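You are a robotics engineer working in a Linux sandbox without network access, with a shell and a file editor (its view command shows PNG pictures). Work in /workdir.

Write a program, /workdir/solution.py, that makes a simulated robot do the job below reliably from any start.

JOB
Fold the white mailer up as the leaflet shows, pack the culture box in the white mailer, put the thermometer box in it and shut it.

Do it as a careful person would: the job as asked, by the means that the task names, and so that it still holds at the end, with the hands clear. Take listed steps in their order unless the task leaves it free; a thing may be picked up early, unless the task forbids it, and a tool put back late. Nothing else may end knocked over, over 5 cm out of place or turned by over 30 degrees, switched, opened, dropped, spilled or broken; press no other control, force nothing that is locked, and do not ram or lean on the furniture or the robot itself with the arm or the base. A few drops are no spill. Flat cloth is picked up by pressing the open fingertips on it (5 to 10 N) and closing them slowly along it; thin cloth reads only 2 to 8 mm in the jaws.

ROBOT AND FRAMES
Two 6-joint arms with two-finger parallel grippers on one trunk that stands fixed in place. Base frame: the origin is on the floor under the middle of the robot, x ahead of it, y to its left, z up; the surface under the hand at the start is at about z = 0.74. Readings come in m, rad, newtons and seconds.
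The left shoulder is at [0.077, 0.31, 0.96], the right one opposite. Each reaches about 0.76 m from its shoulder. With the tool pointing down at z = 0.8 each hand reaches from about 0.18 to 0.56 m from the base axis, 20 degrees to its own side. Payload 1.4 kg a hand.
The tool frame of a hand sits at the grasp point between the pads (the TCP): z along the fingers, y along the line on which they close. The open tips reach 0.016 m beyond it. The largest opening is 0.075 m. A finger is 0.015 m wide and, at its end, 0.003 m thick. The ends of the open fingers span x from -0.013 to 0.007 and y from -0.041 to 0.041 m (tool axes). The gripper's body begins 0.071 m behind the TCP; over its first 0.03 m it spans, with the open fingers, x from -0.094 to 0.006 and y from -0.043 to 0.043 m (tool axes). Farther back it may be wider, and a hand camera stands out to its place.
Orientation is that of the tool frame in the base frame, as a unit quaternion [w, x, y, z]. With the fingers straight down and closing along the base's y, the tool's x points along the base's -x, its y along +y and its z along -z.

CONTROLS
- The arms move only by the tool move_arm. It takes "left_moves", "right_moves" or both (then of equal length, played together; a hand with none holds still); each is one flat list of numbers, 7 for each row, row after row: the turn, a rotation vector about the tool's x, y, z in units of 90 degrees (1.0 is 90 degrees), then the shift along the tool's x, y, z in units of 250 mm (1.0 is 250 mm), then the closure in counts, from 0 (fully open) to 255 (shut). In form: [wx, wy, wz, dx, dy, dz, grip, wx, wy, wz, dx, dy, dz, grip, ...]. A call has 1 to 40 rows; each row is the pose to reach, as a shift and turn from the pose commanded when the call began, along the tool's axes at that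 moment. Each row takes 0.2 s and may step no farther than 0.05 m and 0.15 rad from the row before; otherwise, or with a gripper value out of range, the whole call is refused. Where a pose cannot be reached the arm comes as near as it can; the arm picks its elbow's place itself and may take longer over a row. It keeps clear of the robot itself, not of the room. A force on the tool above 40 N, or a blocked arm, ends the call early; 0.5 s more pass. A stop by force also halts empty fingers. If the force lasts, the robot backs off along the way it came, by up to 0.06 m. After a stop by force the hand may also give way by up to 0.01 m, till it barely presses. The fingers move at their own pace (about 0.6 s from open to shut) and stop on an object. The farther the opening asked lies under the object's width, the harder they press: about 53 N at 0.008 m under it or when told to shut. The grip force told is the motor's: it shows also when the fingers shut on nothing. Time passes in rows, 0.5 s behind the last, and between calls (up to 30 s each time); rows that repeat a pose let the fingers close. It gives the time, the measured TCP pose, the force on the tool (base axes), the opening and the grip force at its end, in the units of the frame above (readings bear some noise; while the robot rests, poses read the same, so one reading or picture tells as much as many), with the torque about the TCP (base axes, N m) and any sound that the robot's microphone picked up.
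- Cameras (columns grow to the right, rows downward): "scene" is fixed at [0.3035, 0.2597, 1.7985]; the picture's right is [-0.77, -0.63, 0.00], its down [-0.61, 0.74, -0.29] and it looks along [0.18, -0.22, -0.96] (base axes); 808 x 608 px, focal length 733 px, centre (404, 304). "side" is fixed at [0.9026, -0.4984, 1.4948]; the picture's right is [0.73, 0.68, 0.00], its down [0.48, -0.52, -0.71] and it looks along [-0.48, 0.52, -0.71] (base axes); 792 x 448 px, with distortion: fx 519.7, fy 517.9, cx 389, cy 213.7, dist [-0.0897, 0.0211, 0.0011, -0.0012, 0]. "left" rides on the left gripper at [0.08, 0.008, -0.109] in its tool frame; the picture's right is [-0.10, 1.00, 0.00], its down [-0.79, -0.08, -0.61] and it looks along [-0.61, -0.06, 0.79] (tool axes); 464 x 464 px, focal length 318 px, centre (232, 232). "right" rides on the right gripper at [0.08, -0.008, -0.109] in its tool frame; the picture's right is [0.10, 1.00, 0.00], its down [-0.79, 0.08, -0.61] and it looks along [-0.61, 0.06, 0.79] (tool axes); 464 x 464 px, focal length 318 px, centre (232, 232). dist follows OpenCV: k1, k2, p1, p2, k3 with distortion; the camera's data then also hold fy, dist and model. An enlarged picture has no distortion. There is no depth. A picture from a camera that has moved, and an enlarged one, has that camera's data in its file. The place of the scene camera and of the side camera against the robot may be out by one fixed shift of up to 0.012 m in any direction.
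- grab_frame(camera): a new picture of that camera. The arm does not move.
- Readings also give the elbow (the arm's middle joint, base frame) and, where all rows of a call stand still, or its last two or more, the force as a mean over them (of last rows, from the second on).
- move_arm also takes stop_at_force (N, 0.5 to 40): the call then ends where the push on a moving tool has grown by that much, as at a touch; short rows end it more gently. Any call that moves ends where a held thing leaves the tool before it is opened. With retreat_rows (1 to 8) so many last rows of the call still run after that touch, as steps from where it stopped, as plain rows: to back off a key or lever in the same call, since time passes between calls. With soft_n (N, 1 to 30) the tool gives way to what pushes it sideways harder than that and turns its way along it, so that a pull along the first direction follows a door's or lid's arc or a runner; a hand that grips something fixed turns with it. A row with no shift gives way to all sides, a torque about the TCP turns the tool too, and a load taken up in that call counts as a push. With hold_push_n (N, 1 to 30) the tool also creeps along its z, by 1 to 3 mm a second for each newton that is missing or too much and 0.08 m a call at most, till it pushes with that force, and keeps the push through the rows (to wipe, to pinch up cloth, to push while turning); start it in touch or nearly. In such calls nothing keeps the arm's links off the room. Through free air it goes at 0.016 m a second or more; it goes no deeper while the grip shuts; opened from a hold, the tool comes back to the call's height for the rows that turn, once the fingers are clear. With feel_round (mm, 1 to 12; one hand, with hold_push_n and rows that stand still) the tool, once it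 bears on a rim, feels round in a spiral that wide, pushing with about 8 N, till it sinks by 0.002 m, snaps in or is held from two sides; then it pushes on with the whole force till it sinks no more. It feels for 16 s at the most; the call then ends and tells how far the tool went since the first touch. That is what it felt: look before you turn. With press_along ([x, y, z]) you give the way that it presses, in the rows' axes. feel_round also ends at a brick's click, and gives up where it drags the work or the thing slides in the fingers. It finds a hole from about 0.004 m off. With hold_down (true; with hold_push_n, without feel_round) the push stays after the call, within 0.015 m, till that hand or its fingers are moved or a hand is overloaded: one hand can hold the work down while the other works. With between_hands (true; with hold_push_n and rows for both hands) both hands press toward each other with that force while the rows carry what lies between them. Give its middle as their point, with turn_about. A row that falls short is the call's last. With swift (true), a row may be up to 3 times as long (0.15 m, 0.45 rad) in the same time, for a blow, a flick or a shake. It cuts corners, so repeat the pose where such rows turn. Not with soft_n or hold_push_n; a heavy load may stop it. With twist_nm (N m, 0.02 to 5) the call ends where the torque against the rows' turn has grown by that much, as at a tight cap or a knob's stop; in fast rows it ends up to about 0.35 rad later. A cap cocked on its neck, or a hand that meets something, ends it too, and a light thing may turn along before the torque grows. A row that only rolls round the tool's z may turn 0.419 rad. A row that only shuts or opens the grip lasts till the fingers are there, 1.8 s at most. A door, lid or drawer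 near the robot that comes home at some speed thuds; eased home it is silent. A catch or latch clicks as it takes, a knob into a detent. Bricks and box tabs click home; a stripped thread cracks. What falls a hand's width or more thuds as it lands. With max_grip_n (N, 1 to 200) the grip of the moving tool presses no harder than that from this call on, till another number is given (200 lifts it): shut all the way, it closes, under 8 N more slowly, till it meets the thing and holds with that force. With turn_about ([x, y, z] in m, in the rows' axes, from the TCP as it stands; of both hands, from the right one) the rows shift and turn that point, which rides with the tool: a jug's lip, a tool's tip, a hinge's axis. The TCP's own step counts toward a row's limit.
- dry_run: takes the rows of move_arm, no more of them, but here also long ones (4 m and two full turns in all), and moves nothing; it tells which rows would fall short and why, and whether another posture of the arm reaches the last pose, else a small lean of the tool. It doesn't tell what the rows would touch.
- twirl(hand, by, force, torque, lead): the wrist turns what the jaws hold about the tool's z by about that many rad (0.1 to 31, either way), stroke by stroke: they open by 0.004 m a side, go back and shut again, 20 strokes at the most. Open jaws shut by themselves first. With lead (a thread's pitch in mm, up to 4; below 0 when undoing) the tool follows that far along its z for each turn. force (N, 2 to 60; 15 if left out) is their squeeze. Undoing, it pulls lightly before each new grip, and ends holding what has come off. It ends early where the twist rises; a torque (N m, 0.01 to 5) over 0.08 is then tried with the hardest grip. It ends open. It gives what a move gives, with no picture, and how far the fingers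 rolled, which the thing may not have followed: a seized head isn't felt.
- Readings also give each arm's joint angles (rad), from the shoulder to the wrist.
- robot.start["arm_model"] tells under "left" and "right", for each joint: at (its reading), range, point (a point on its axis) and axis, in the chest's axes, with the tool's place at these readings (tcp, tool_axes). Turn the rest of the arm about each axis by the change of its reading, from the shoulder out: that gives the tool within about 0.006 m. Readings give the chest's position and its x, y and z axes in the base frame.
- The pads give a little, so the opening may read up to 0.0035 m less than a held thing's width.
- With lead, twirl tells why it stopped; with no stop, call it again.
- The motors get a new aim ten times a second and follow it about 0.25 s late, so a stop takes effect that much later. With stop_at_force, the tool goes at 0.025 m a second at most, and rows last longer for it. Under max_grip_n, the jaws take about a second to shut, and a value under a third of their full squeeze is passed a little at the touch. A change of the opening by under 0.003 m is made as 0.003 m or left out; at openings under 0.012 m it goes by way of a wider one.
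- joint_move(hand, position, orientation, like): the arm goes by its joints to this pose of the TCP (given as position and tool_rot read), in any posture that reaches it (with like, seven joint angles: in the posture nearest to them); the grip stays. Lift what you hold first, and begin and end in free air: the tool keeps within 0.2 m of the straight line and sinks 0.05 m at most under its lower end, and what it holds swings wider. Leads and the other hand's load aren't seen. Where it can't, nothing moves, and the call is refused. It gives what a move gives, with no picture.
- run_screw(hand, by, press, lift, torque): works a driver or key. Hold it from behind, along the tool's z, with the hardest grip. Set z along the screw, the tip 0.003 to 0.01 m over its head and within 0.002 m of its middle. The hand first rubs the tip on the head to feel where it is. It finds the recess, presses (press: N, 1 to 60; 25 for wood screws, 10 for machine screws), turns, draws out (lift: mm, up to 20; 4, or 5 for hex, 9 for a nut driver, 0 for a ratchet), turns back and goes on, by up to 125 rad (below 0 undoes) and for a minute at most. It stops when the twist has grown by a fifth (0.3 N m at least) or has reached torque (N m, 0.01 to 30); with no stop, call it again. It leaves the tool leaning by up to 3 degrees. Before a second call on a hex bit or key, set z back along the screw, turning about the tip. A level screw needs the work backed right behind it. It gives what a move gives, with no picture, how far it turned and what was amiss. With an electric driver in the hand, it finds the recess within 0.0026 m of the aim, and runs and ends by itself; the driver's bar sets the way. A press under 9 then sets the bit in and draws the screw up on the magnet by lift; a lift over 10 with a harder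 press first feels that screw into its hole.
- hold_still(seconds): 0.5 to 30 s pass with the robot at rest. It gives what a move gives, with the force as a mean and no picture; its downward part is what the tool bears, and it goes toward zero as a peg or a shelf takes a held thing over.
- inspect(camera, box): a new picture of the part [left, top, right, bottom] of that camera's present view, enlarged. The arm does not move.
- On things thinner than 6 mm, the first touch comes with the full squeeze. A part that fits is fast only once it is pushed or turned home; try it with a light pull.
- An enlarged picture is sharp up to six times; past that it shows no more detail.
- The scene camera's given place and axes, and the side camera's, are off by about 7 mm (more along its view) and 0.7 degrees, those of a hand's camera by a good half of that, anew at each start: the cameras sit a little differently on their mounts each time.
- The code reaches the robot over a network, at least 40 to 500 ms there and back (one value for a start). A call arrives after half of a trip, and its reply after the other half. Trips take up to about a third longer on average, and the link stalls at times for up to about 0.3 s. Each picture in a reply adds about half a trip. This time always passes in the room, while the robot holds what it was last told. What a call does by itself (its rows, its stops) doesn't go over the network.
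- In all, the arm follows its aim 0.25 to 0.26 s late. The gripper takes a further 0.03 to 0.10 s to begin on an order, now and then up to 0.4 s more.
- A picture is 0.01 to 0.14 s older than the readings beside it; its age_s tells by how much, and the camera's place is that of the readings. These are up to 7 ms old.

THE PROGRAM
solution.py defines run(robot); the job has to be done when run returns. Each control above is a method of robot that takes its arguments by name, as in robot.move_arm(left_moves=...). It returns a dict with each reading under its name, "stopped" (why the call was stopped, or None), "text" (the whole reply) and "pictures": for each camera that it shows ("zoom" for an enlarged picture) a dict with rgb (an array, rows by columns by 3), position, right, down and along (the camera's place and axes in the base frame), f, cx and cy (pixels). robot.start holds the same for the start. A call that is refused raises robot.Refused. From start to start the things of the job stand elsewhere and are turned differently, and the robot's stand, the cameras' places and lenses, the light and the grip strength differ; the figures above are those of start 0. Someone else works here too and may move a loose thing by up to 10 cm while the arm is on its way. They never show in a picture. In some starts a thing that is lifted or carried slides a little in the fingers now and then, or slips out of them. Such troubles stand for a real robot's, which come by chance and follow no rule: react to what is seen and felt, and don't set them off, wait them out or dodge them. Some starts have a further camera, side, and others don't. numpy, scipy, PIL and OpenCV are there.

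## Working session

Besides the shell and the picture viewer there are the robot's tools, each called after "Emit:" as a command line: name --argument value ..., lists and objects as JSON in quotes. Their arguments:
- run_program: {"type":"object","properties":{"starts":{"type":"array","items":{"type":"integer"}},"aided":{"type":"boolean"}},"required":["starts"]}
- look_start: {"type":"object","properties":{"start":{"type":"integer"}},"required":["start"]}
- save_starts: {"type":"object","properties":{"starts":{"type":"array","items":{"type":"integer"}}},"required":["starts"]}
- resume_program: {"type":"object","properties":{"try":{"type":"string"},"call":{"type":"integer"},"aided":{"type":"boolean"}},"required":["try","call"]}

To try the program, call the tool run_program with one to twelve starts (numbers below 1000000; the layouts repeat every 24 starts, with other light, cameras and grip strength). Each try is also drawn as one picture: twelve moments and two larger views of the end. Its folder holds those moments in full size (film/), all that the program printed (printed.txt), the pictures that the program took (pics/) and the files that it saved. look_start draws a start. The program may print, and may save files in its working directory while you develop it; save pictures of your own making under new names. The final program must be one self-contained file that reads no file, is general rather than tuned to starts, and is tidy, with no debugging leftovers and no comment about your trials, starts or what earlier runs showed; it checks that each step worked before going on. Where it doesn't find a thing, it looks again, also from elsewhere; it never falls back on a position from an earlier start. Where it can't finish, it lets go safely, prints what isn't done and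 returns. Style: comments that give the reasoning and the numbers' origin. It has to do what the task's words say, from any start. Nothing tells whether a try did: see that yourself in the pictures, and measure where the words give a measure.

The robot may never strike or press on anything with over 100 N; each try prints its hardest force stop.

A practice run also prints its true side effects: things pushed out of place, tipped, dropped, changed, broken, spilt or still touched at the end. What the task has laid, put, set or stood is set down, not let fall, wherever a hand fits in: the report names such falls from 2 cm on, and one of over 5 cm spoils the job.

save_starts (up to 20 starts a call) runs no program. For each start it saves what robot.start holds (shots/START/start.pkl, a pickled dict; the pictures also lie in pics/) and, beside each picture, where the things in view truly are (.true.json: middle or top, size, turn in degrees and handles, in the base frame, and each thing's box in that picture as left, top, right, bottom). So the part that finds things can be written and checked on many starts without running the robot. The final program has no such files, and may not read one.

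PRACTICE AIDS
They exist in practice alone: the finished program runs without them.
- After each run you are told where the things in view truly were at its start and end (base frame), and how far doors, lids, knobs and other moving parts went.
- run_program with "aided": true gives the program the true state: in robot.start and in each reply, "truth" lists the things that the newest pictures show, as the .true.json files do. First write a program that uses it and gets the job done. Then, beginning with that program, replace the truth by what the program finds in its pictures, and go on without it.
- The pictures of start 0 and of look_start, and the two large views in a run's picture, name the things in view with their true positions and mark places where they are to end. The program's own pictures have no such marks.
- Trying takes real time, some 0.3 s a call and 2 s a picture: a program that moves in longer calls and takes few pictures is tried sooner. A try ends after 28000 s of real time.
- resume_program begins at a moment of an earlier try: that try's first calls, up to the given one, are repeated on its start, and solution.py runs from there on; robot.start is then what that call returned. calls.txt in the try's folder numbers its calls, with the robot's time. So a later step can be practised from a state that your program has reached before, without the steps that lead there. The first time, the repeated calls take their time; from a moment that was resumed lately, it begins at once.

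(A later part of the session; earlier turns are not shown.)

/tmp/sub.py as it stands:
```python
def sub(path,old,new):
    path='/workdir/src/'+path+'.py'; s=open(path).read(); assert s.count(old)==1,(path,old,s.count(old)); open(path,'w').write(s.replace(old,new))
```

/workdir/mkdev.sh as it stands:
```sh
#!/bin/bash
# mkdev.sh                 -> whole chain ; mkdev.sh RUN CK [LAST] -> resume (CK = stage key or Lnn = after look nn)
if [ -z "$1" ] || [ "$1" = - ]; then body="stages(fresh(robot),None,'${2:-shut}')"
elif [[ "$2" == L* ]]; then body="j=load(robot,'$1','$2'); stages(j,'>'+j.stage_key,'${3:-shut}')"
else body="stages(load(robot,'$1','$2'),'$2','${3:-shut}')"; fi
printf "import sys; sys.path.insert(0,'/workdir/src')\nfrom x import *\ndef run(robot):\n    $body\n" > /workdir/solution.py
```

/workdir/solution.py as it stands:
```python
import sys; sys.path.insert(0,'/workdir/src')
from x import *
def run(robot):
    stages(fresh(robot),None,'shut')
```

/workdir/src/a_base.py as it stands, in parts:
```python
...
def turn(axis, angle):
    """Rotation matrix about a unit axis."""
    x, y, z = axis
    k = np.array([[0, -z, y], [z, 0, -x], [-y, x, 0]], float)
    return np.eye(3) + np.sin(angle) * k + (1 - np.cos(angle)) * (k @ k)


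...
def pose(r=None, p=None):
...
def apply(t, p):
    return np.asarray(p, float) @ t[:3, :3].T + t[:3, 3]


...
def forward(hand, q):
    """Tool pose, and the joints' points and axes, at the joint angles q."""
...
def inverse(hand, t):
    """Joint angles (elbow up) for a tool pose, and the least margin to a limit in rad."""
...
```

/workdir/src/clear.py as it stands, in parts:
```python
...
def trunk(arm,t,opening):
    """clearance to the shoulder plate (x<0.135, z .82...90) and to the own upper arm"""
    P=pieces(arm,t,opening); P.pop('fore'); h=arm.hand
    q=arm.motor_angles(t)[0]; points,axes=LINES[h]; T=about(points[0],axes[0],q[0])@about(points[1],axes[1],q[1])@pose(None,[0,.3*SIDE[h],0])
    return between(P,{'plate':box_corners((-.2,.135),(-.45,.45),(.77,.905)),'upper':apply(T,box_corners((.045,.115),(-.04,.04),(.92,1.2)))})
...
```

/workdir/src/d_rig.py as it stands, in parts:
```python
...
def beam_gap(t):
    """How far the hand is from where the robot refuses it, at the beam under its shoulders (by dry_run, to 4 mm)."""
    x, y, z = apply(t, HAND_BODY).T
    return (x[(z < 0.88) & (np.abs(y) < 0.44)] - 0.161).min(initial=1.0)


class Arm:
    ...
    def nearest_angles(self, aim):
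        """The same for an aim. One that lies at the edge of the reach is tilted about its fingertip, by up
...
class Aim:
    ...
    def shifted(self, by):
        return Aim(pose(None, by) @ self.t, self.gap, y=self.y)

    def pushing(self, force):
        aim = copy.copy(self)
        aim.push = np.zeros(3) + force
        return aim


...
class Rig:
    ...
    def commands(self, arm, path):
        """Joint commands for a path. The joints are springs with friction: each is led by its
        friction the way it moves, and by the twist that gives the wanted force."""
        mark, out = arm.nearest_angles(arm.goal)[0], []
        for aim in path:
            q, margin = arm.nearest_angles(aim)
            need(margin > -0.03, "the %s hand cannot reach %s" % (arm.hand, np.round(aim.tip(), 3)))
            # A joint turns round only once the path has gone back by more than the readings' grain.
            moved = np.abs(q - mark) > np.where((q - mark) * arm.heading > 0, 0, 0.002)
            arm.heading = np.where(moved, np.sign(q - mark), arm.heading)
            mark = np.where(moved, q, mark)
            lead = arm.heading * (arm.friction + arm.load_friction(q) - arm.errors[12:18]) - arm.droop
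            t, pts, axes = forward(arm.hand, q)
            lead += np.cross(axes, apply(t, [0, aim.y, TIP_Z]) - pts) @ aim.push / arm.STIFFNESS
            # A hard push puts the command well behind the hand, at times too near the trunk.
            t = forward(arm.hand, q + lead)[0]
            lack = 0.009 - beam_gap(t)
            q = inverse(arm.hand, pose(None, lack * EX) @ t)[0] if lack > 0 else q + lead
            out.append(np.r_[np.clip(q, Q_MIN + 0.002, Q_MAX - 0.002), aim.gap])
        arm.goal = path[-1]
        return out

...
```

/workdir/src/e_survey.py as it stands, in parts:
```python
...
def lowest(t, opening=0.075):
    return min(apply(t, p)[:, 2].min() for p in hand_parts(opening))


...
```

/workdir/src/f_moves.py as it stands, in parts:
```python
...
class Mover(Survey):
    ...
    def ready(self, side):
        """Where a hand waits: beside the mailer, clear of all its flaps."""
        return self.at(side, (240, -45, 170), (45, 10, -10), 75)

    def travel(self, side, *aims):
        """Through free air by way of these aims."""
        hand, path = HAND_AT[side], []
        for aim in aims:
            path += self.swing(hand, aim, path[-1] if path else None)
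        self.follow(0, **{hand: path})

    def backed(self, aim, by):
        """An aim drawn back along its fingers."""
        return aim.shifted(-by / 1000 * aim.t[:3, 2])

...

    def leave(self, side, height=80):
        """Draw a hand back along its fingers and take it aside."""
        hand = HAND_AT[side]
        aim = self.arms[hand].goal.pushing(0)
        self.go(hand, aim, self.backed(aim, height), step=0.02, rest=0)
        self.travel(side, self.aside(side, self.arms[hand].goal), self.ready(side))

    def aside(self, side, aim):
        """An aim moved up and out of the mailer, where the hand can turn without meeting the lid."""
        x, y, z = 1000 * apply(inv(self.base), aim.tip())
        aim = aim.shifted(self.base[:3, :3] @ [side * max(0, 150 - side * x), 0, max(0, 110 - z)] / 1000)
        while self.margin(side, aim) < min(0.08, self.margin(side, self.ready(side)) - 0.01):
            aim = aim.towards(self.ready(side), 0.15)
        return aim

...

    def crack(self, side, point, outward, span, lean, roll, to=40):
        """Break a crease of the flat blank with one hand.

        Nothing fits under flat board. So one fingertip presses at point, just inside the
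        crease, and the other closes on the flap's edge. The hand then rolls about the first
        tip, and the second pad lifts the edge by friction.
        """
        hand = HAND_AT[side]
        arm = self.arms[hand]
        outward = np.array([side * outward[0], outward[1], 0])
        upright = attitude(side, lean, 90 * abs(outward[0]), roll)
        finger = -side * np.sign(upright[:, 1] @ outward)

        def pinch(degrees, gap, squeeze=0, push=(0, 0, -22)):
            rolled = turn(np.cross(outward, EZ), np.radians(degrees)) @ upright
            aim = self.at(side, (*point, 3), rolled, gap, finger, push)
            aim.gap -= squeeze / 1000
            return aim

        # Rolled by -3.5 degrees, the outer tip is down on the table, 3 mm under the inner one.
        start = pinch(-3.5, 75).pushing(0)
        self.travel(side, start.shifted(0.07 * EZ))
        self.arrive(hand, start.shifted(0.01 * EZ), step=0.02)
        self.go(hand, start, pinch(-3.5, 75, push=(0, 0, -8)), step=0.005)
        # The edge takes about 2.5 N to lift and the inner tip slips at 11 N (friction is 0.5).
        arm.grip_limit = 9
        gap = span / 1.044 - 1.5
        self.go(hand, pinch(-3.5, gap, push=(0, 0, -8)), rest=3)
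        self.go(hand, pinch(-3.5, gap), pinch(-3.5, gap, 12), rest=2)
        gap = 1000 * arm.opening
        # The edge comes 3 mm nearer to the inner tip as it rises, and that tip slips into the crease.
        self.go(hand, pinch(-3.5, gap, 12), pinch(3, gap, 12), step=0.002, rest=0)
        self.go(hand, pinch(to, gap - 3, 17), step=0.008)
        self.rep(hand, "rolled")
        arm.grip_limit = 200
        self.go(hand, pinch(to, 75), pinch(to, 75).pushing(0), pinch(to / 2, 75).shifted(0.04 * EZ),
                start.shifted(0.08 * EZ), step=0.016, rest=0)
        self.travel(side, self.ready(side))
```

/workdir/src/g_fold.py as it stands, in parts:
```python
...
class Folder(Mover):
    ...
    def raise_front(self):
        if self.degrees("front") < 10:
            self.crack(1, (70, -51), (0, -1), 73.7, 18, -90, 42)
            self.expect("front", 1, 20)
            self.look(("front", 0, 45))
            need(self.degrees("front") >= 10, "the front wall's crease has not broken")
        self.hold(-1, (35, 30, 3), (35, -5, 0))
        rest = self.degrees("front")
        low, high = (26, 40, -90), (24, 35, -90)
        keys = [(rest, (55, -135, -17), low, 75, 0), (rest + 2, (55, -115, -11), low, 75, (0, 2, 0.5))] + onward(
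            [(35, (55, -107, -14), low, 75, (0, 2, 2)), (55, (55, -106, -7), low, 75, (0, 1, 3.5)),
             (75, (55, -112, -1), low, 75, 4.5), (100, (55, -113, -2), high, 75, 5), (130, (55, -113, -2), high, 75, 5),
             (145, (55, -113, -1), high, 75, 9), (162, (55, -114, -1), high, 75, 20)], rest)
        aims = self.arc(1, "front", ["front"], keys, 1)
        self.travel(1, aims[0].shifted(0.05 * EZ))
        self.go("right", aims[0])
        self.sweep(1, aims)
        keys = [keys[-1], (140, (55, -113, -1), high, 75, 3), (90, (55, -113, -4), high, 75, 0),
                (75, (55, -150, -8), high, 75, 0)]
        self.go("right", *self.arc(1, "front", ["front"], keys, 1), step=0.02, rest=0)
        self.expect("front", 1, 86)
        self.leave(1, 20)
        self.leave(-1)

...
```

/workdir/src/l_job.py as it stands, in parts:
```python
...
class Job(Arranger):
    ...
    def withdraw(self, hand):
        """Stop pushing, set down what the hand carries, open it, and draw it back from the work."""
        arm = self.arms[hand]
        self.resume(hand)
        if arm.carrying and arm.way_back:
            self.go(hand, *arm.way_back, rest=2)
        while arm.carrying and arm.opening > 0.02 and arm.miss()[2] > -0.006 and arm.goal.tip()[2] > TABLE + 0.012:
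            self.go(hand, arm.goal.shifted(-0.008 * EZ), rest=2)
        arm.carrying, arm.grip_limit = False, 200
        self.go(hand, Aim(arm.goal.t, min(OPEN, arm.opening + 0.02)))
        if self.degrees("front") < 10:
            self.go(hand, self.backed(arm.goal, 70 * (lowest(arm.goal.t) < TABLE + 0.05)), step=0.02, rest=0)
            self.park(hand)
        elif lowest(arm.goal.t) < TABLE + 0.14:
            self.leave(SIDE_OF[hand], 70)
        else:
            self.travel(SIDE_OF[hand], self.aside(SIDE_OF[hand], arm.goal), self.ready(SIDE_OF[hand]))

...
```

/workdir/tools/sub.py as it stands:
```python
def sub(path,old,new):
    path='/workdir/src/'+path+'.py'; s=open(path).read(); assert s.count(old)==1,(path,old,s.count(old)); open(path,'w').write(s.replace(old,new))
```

```bash
cd /workdir; cat > /tmp/e1.py <<'E'
import sys; sys.path.insert(0,'/tmp')
from sub import sub
sub('d_rig','''            lead += np.cross(axes, apply(t, [0, aim.y, TIP_Z]) - pts) @ aim.push / arm.STIFFNESS
            # A hard push puts the command well behind the hand, at times too near the trunk.
            t = forward(arm.hand, q + lead)[0]
            lack = 0.009 - beam_gap(t)
            q = inverse(arm.hand, pose(None, lack * EX) @ t)[0] if lack > 0 else q + lead
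            out.append(np.r_[np.clip(q, Q_MIN + 0.002, Q_MAX - 0.002), aim.gap])
''','''            give = np.cross(axes, apply(t, [0, aim.y, TIP_Z]) - pts) / arm.STIFFNESS[:, None]
            # A hard push puts the command well behind the hand, at times too near the trunk. The push is then
            # slanted forwards, as far as friction allows; shifting the command, the last resort, tilts the hand.
            for slant in np.linspace(0, 0.2, 9):
                sent = q + lead + give @ (aim.push + slant * np.linalg.norm(aim.push) * EX)
                t = forward(arm.hand, sent)[0]
                lack = 0.009 - beam_gap(t)
                if lack <= 0:
                    break
            else:
                sent = inverse(arm.hand, pose(None, lack * EX) @ t)[0]
            out.append(np.r_[np.clip(sent, Q_MIN + 0.002, Q_MAX - 0.002), aim.gap])
''')
sub('f_moves','''    def crack(self, side, point, outward, span, lean, roll, to=40):''','''    def crack(self, side, point, outward, span, lean, roll, to=40, slant=0.0):''')
sub('f_moves','''        tip, and the second pad lifts the edge by friction.
        """
        hand = HAND_AT[side]
        arm = self.arms[hand]
''','''        tip, and the second pad lifts the edge by friction. A push that slants inwards gives
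        that pad more of the squeeze, and the first tip less.
        """
        hand = HAND_AT[side]
        arm = self.arms[hand]
        way = -np.r_[slant * np.array(outward), 1]
''')
sub('f_moves','''        def pinch(degrees, gap, squeeze=0, push=(0, 0, -22)):
            rolled = turn(np.cross(outward, EZ), np.radians(degrees)) @ upright
            aim = self.at(side, (*point, 3), rolled, gap, finger, push)
''','''        def pinch(degrees, gap, squeeze=0, push=22):
            rolled = turn(np.cross(outward, EZ), np.radians(degrees)) @ upright
            aim = self.at(side, (*point, 3), rolled, gap, finger, push * way)
''')
sub('f_moves','''        start = pinch(-3.5, 75).pushing(0)''','''        start = pinch(-3.5, 75, push=0)''')
sub('f_moves','''pinch(-3.5, 75, push=(0, 0, -8))''','''pinch(-3.5, 75, push=8)''')
sub('f_moves','''pinch(-3.5, gap, push=(0, 0, -8))''','''pinch(-3.5, gap, push=8)''')
sub('f_moves','''        arm.grip_limit = 200
        self.go(hand, pinch(to, 75), pinch(to, 75).pushing(0), pinch(to / 2, 75).shifted(0.04 * EZ),
                start.shifted(0.08 * EZ), step=0.016, rest=0)
''','''        arm.grip_limit = 200
        # Fingers that have lost the edge stay as they are: opening them would drive the lower tip into the table.
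        gap = 75 if 1000 * arm.opening > gap - 17 else 1000 * arm.opening
        self.go(hand, pinch(to, gap), pinch(to, gap, push=0), pinch(to / 2, gap).shifted(0.04 * EZ),
                start.shifted(0.08 * EZ), step=0.016, rest=0)
''')
sub('g_fold','73.7, 18, -90, 42)','73.7, 18, -90, 42, 0.2)')
sub('f_moves','''        aim = self.arms[hand].goal.pushing(0)
        self.go(hand, aim, self.backed(aim, height), step=0.02, rest=0)
        self.travel(side, self.aside(side, self.arms[hand].goal), self.ready(side))
''','''        self.draw_back(hand, height)
        self.travel(side, self.aside(side, self.arms[hand].goal), self.ready(side))
''')
sub('f_moves','''    def leave(self, side, height=80):
        """Draw a hand back along its fingers and take it aside."""
''','''    def draw_back(self, hand, by):
        """Stop pushing and go back along the fingers or, where the arm cannot follow that, more upwards."""
        arm = self.arms[hand]
        aim = arm.goal.pushing(0)
        ends = [self.backed(aim, (1 - s) * by).shifted(s * by / 1000 * EZ) for s in (0, 0.5, 1)]
        self.go(hand, aim, max(ends, key=lambda end: min(0, arm.nearest_angles(end)[1])), step=0.02, rest=0)

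    def leave(self, side, height=80):
        """Draw a hand back and take it aside."""
''')
sub('l_job','''            self.go(hand, self.backed(arm.goal, 70 * (lowest(arm.goal.t) < TABLE + 0.05)), step=0.02, rest=0)
''','''            self.draw_back(hand, 70 * (lowest(arm.goal.t) < TABLE + 0.05))
''')
E
python /tmp/e1.py; sed -n '/^21[0-9] /p;/^22[0-3] /p' runs/102_start253/trace.txt; ./mkdev.sh 102_start253 laid
```

```text
210 crack232 r[73,-49,-5] m[3,2,-8] p[0,0,-22] F[-1,0,21] w35/0 | 
211 crack235 r[72,-82,31] m[0,0,0] p[0,0,0] F[0,-1,5] w74/0 | 
212 withdraw21 l[-556,-142,209] m[-1,-0,-1] p[0,0,0] F[0,1,-0] w75/0 | X=348
213 withdraw23 l[-556,-142,209] m[-1,-0,-1] p[0,0,0] F[0,1,1] w75/0 | 
214 park60 l[-556,-143,209] m[-1,-0,-1] p[0,0,0] F[1,0,1] w75/0 | 
215 withdraw21 r[72,-83,32] m[-0,-2,2] p[0,0,0] F[-1,3,3] w74/0 | 
216 withdraw23 r[97,-29,68] m[2,5,-9] p[0,0,0] F[-1,-1,-2] w74/0 | 
217 park60 r[545,-151,199] m[1,4,-11] p[0,0,0] F[3,2,0] w74/0 | 
```

Emit:
resume_program --try "102_start253" --call 134 --aided true

```text
start 253: the program crashed; ended at 275 s after 0 calls; force stops 0; side effects: none; picture: runs/103_start253/film.png
truly, at the start (base frame, m): white mailer middle [0.392, -0.091, 0.741], turned -45.0 degrees; culture box middle [0.327, 0.203, 0.749], turned 10.0 degrees; white mailer inside top [0.395, -0.088, 0.743], turned -45.0 degrees; thermometer box middle [0.325, -0.383, 0.749], turned -179.0 degrees; white mailer left back ear middle [0.366, 0.064, 0.741], turned to 0.0 degrees (shut 90.0, open 0.0); white mailer left wall top middle [0.272, 0.029, 0.741], turned to 0.0 degrees (shut 90.0, open 0.0); white mailer left outer wall middle [0.296, 0.005, 0.741], turned to 0.0 degrees (shut 90.0, open 0.0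); white mailer left inner wall middle [0.247, 0.053, 0.741], turned to 0.0 degrees (shut 90.0, open 0.0); white mailer left lid wing middle [0.441, 0.122, 0.741], turned to 0.0 degrees (shut 90.0, open 0.0); white mailer back wall middle [0.458, -0.025, 0.741], turned to -0.0 degrees (shut 90.0, open 0.0); white mailer left front ear middle [0.237, -0.066, 0.741], turned to -0.0 degrees (shut 90.0, open 0.0); white mailer lid middle [0.522, 0.04, 0.741], turned to -0.0 degrees (shut 90.0, open 0.0); white mailer front wall middle [0.326, -0.156, 0.741], turned to 0.0 degrees (shut 90.0, open 0.0); white mailer right front ear middle [0.417, -0.246, 0.741], turned to -0.0 degrees (shut 90.0, open 0.0); white mailer tuck flap middle [0.584, 0.102, 0.741], turned to -0.0 degrees (shut 90.0, open 0.0); white mailer right outer wall middle [0.487, -0.186, 0.741], turned to 0.0 degrees (shut 90.0, open 0.0)
truly, at the end (base frame, m): white mailer middle [0.355, -0.008, 0.742], turned -89.0 degrees; culture box middle [0.4, 0.412, 0.749], turned 0.0 degrees; white mailer inside top [0.359, -0.008, 0.743], turned -89.0 degrees; thermometer box middle [0.363, -0.403, 0.749], turned -180.0 degrees; white mailer right inner wall middle [0.358, -0.212, 0.742], turned to -0.0 degrees (shut 90.0, open 0.0); white mailer left inner wall middle [0.352, 0.197, 0.742], turned to 0.0 degrees (shut 90.0, open 0.0); white mailer right wall top middle [0.358, -0.177, 0.742], turned to 0.0 degrees (shut 90.0, open 0.0); white mailer left wall top middle [0.353, 0.162, 0.742], turned to 0.0 degrees (shut 90.0, open 0.0); white mailer right outer wall middle [0.357, -0.143, 0.742], turned to 0.0 degrees (shut 90.0, open 0.0); white mailer left outer wall middle [0.353, 0.127, 0.742], turned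 to 0.0 degrees (shut 90.0, open 0.0); white mailer right front ear middle [0.265, -0.136, 0.742], turned to 0.0 degrees (shut 90.0, open 0.0); white mailer left front ear middle [0.262, 0.118, 0.742], turned to 0.0 degrees (shut 90.0, open 0.0); white mailer right back ear middle [0.449, -0.134, 0.742], turned to 0.0 degrees (shut 90.0, open 0.0); white mailer left back ear middle [0.445, 0.121, 0.742], turned to 0.0 degrees (shut 90.0, open 0.0); white mailer front wall middle [0.263, -0.009, 0.742], turned to 0.0 degrees (shut 90.0, open 0.0); white mailer right lid wing middle [0.542, -0.12, 0.742], turned to 0.0 degrees (shut 90.0, open 0.0)
truly, parts that move: white mailer left back ear turns from 90 (shut) to 0 (open) degrees: 0 at the start, 0 to 0 on the way, 0 at the end; white mailer left wall top turns from 90 (shut) to 0 (open) degrees: 0 at the start, 0 to 0 on the way, 0 at the end; white mailer left outer wall turns from 90 (shut) to 0 (open) degrees: 0 at the start, 0 to 0 on the way, 0 at the end; white mailer left inner wall turns from 90 (shut) to 0 (open) degrees: 0 at the start, 0 to 0 on the way, 0 at the end; white mailer left lid wing turns from 90 (shut) to 0 (open) degrees: 0 at the start, 0 to 0 on the way, 0 at the end; white mailer back wall turns from 90 (shut) to 0 (open) degrees: -0 at the start, -0 to -0 on the way, -0 at the end; white mailer left front ear turns from 90 (shut) to 0 (open) degrees: -0 at the start, -0 to -0 on the way, 0 at the end; white mailer lid turns from 90 (shut) to 0 (open) degrees: -0 at the start, -0 to -0 on the way, 0 at the end
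Traceback (most recent call last):
  File "solution.py", line 4, in run
    stages(load(robot,'102_start253','laid'),'laid','shut')
           ~~~~^^^^^^^^^^^^^^^^^^^^^^^^^^^^^
  File "/workdir/src/x.py", line 125, in load
    j=dev.load(cls,robot,run,name); j.start_no=dev.start_no(); return upgrade(j)
  File "/workdir/src/dev.py", line 19, in load
    n,d=pickle.load(open(glob.glob(f'/workdir/runs/{run}*start{start_no()}/ck_{name}.pkl')[0],'rb'))
                         ~~~~~~~~~~~~~~~~~~~~~~~~~~~~~~~~~~~~~~~~~~~~~~~~~~~~~~~~~~~~~~~~~^^^
IndexError: list index out of range
```

```bash
cd /workdir; ./mkdev.sh 102 laid; cat solution.py
```

```text
import sys; sys.path.insert(0,'/workdir/src')
from x import *
def run(robot):
    stages(load(robot,'102','laid'),'laid','shut')
```

Emit:
resume_program --try "102_start253" --call 134 --aided true

```text
start 253: the program ran to its end; ended at 1286 s after 577 calls; force stops 0; side effects: none; picture: runs/104_start253/film.png
truly, at the start (base frame, m): white mailer middle [0.392, -0.091, 0.741], turned -45.0 degrees; culture box middle [0.327, 0.203, 0.749], turned 10.0 degrees; white mailer inside top [0.395, -0.088, 0.743], turned -45.0 degrees; thermometer box middle [0.325, -0.383, 0.749], turned -179.0 degrees; white mailer left back ear middle [0.366, 0.064, 0.741], turned to 0.0 degrees (shut 90.0, open 0.0); white mailer left wall top middle [0.272, 0.029, 0.741], turned to 0.0 degrees (shut 90.0, open 0.0); white mailer left outer wall middle [0.296, 0.005, 0.741], turned to 0.0 degrees (shut 90.0, open 0.0); white mailer left inner wall middle [0.247, 0.053, 0.741], turned to 0.0 degrees (shut 90.0, open 0.0); white mailer left lid wing middle [0.441, 0.122, 0.741], turned to 0.0 degrees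 (shut 90.0, open 0.0); white mailer back wall middle [0.458, -0.025, 0.741], turned to -0.0 degrees (shut 90.0, open 0.0); white mailer left front ear middle [0.237, -0.066, 0.741], turned to -0.0 degrees (shut 90.0, open 0.0); white mailer lid middle [0.522, 0.04, 0.741], turned to -0.0 degrees (shut 90.0, open 0.0); white mailer front wall middle [0.326, -0.156, 0.741], turned to 0.0 degrees (shut 90.0, open 0.0); white mailer right front ear middle [0.417, -0.246, 0.741], turned to -0.0 degrees (shut 90.0, open 0.0); white mailer tuck flap middle [0.584, 0.102, 0.741], turned to -0.0 degrees (shut 90.0, open 0.0); white mailer right outer wall middle [0.487, -0.186, 0.741], turned to 0.0 degrees (shut 90.0, open 0.0)
truly, at the end (base frame, m): white mailer middle [0.388, -0.013, 0.741], turned -92.0 degrees; culture box middle [0.416, 0.02, 0.752], turned -93.0 degrees; thermometer box middle [0.372, -0.022, 0.752], turned -92.0 degrees
truly, parts that move: white mailer left back ear turns from 90 (shut) to 0 (open) degrees: 0 at the start, -46.4 to 167.5 on the way, 89.6 at the end; white mailer left wall top turns from 90 (shut) to 0 (open) degrees: 0 at the start, -0.3 to 98 on the way, 80 at the end; white mailer left outer wall turns from 90 (shut) to 0 (open) degrees: 0 at the start, 0 to 90.5 on the way, 89.6 at the end; white mailer left inner wall turns from 90 (shut) to 0 (open) degrees: 0 at the start, 0 to 111.7 on the way, 99.2 at the end; white mailer left lid wing turns from 90 (shut) to 0 (open) degrees: 0 at the start, 0 to 172 on the way, 92.8 at the end; white mailer back wall turns from 90 (shut) to 0 (open) degrees: -0 at the start, -0 to 152.6 on the way, 90.7 at the end; white mailer left front ear turns from 90 (shut) to 0 (open) degrees: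 -0 at the start, -78.9 to 167.6 on the way, 89.5 at the end; white mailer lid turns from 90 (shut) to 0 (open) degrees: -0 at the start, -2.2 to 91.5 on the way, 91.5 at the end
look 1 c148 | 0.98 moved 1,2,0.3 front=5
While raising the front wall: the front wall's crease has not broken
look 2 c158 | 0.98 moved -0,0,-0.0 
look 3 c171 | 0.98 moved -0,1,0.1 front=22
look 4 c202 | 0.98 moved 1,0,0.1 front=88 feR=-41 feL=-40
look 5 c217 | 0.98 moved -0,0,0.4 wR=15
look 6 c240 | 0.96 moved 0,0,0.1 back=33 wR=20
look 7 c268 | 0.96 moved 1,-0,-0.0 front=85 back=89 lid=2 beR=-20 wR=17 beL=-22
checkpoint walls call 268 t 532.7
look 8 c280 | 0.97 moved -1,-0,0.3 front=89
look 9 c334 | 0.97 moved 1,0,0.1 back=77 feR=74 beR=88 wR=20
look 10 c388 | 0.95 moved -0,-0,-0.2 back=71 feL=91 beL=91
checkpoint ears call 388 t 735.5
look 11 c401 | 0.95 moved 3,0,0.2 iR=13 feR=85
call 446 TEXT ['heard: click, click']
pressed r [ 97.4 -10.8  65.9] miss [-0.1 -2.8 -1.1] F [ 0.8  0.8 12.8] w 0.0 45.9
look 12 c455 | 0.89 moved 1,1,0.2 back=88 wR=-3
look 13 c469 | 0.90 moved -3,-0,-0.1 iL=13
call 501 TEXT ['heard: click, click']
look 14 c512 | 0.86 moved 1,0,-0.3 back=91
checkpoint sides call 512 t 950.5
  box 15 cultu left 304 1.00 at 0.396,0.417,180 M[-418.3    9.8]
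look 18 c526 | 0.77 moved -0,0,-0.0 
look 19 c531 | 0.76 moved 0,0,-0.0 
look 20 c542 | 0.85 moved 0,1,-0.1 
  box 21 cultu right 296 1.00 at 0.416,0.035,90 M[-36.8  27.5]
checkpoint cult call 546 t 1004.7
  box 22 therm right 324 1.00 at 0.358,-0.399,0 M[397.8 -30.8]
look 25 c560 | 0.82 moved 0,-0,0.1 
look 26 c565 | 0.82 moved 0,0,0.0 
look 27 c576 | 0.83 moved 1,-3,-0.9 
  box 28 therm left 368 1.00 at 0.369,-0.014,89 M[ 11.3 -16.3]
checkpoint therm call 580 t 1058.1
look 29 c584 | 0.83 moved -0,0,-0.1 
  box 30 cultu right 298 0.98 at 0.415,0.035,88 M[-37.4  28.8]
  box 31 therm left 376 1.00 at 0.369,-0.014,89 M[ 12.1 -16.5]
tuck 109 r [ -8.1  22.5 170.9] miss [-0.1  1.  -1.6] F [-0.8  0.1  6.3] w 0.0 44.7
look 32 c616 | 0.81 moved 3,-2,-1.1 tuck=64(60!)
look 33 c648 | 0.80 moved 1,-0,0.4 lid=-3 tuck=64(60!) wR=93
look 34 c679 | 0.80 moved 2,-0,-0.6 tuck=64(60!) wL=93
checkpoint flaps call 679 t 1225.6
pressed r [  2.7 -45.1  62.9] miss [ 7.7 -3.5 -1.3] F [ 1.6 -0.5 20.4] w 74.5 0.1
look 35 c710 | 0.88 moved 1,-0,-0.1 lid=91 tuck=90
checkpoint shut call 711 t 1286.0
```

```bash
cd /workdir; grep crack runs/104_start253/trace.txt | head -22; grep -n "fold_ear\|sweep" runs/104_start253/trace.txt | awk -F'[: ]' '$2>280 && $2<312' | cut -c1-130
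```

```text
135 crack229 r[71,-54,72] m[1,-3,-1] p[0,0,0] F[1,-1,2] w75/0 | 
136 crack230 r[72,-52,11] m[2,-1,-2] p[0,0,0] F[1,-0,1] w75/0 | 
137 crack230 r[71,-51,13] m[1,0,-0] p[0,0,0] F[-1,-1,-2] w75/0 | 
138 crack231 r[71,-53,6] m[1,-2,3] p[0,2,-8] F[1,1,17] w75/0 | 
139 crack235 r[71,-58,4] m[1,-7,1] p[0,2,-8] F[1,-4,16] w69/1 | 
140 crack236 r[74,-58,0] m[4,-7,-3] p[-0,4,-22] F[-1,-8,27] w64/9 | 
141 crack239 r[73,-60,0] m[3,-9,-3] p[-0,4,-22] F[-1,-7,27] w64/9 | front=7
142 crack240 r[74,-50,-5] m[4,1,-8] p[-0,4,-22] F[-2,-3,21] w45/0 | X=357
143 crack245 r[70,-54,83] m[0,-3,-0] p[0,0,0] F[-2,2,-0] w75/0 | 
144 crack247 r[243,-43,170] m[3,2,-0] p[0,0,0] F[-0,-0,-1] w75/0 | 
159 crack229 r[72,-54,72] m[2,-3,-1] p[0,0,0] F[-1,2,-1] w75/0 | 
160 crack230 r[70,-52,12] m[0,-1,-1] p[0,0,0] F[1,0,2] w75/0 | 
161 crack231 r[71,-53,6] m[1,-2,3] p[-0,2,-8] F[1,1,16] w75/0 | 
162 crack235 r[71,-59,4] m[1,-8,1] p[-0,2,-8] F[1,-6,16] w68/0 | 
163 crack236 r[74,-60,0] m[4,-9,-3] p[-0,4,-22] F[-1,-7,26] w63/9 | 
164 crack239 r[73,-60,1] m[3,-9,-2] p[-0,4,-22] F[-1,-7,27] w63/8 | front=12
165 crack240 r[73,-57,-0] m[3,-6,-3] p[-0,4,-22] F[-2,-5,21] w59/5 | front=52
166 crack245 r[71,-54,84] m[1,-3,1] p[0,0,0] F[-1,2,0] w75/0 | front=22
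167 crack247 r[244,-42,173] m[4,3,3] p[0,0,0] F[-1,-1,-1] w75/0 | 
203 crack229 r[76,189,71] m[-3,-8,-2] p[0,0,0] F[0,-3,-0] w75/0 | 
204 crack230 r[78,195,11] m[-1,-2,-2] p[0,0,0] F[-1,-1,1] w75/0 | 
205 crack230 r[78,199,15] m[-1,2,2] p[0,0,0] F[1,-2,1] w75/0 | 
119:285 fold_ear128 r[138,-123,79] m[2,-6,-2] p[0,0,0] F[-1,1,-1] w0/46 | 
120:286 fold_ear129 r[128,-109,24] m[3,-1,-0] p[0,0,0] F[0,1,1] w0/46 | 
121:287 fold_ear130 r[132,-103,24] m[1,0,0] p[0,0,0] F[-1,1,-2] w0/46 | 
122:288 fold_ear130 r[140,-92,25] m[1,-0,1] p[-0,0,-0] F[-1,1,-1] w0/46 | feR=-32
123:289 fold_ear130 r[146,-81,23] m[1,-1,-1] p[-1,1,-2] F[0,-2,2] w0/46 | feR=-20
124:290 fold_ear130 r[146,-68,23] m[-0,-1,-1] p[-1,1,-2] F[0,-2,0] w0/46 | feR=-5
125:291 fold_ear130 r[145,-57,23] m[-1,-1,-1] p[-1,1,-1] F[1,-2,1] w0/46 | feR=10
126:292 fold_ear130 r[142,-48,24] m[-0,-2,-0] p[-1,1,-1] F[0,-3,1] w0/46 | feR=23
127:293 fold_ear130 r[138,-39,23] m[-0,-3,-1] p[-1,1,-1] F[1,-3,0] w0/46 | feR=38
128:294 fold_ear130 r[130,-30,23] m[-1,-2,-1] p[-2,1,-1] F[1,-3,1] w0/46 | feR=54
129:295 fold_ear130 r[122,-24,24] m[-0,-2,-0] p[-2,1,-1] F[1,-2,0] w0/46 | feR=68
130:296 fold_ear130 r[112,-20,23] m[-1,-2,-1] p[-2,0,-1] F[2,-1,1] w0/46 | feR=83
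131:297 fold_ear130 r[101,-19,24] m[-2,-3,-0] p[-2,-0,-1] F[2,-2,1] w0/46 | feR=98
132:298 fold_ear130 r[91,-20,23] m[-1,-3,-1] p[-2,-0,-1] F[1,-2,1] w0/46 | feR=112
133:299 fold_ear130 r[80,-22,24] m[-1,-2,0] p[-1,-0,-1] F[1,-1,2] w0/46 | feR=125
134:300 fold_ear130 r[72,-28,23] m[-0,-3,-1] p[-1,-1,-1] F[1,-2,1] w0/46 | feR=140
135:301 fold_ear130 r[65,-36,23] m[0,-4,-1] p[-1,-1,-1] F[0,-2,1] w0/46 | feR=154
136:302 fold_ear130 r[59,-43,23] m[0,-2,-1] p[-1,-1,-1] F[-0,1,-2] w0/46 | feR=167
137:303 fold_ear130 r[59,-43,23] m[0,-2,-1] p[-1,-1,-1] F[-0,0,-2] w0/46 | 
138:304 fold_ear132 r[129,-28,23] m[0,-1,-1] p[0,0,0] F[-0,2,-0] w0/46 | feR=92
141:307 fold_ear128 r[166,102,62] m[1,-1,-4] p[0,0,0] F[-1,-3,1] w0/44 | 
142:308 fold_ear129 r[136,102,22] m[0,-1,0] p[0,0,0] F[1,0,1] w0/44 | 
143:309 fold_ear130 r[141,94,21] m[1,-3,-1] p[0,-0,0] F[1,3,-2] w0/44 | 
144:310 fold_ear130 r[145,80,22] m[-0,-3,-1] p[-0,0,-0] F[0,3,-2] w0/43 | beR=-8
145:311 fold_ear130 r[147,71,23] m[0,1,-1] p[-0,0,-0] F[-0,3,-1] w0/44 | beR=2
```

```bash
cd /workdir; cat > /tmp/e2.py <<'E'
import sys; sys.path.insert(0,'/tmp')
from sub import sub
sub('f_moves','arm.grip_limit = 9\n','arm.grip_limit = 9 + 11 * slant\n')
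E
python /tmp/e2.py; ./mkdev.sh
```

```text
(no output)
```

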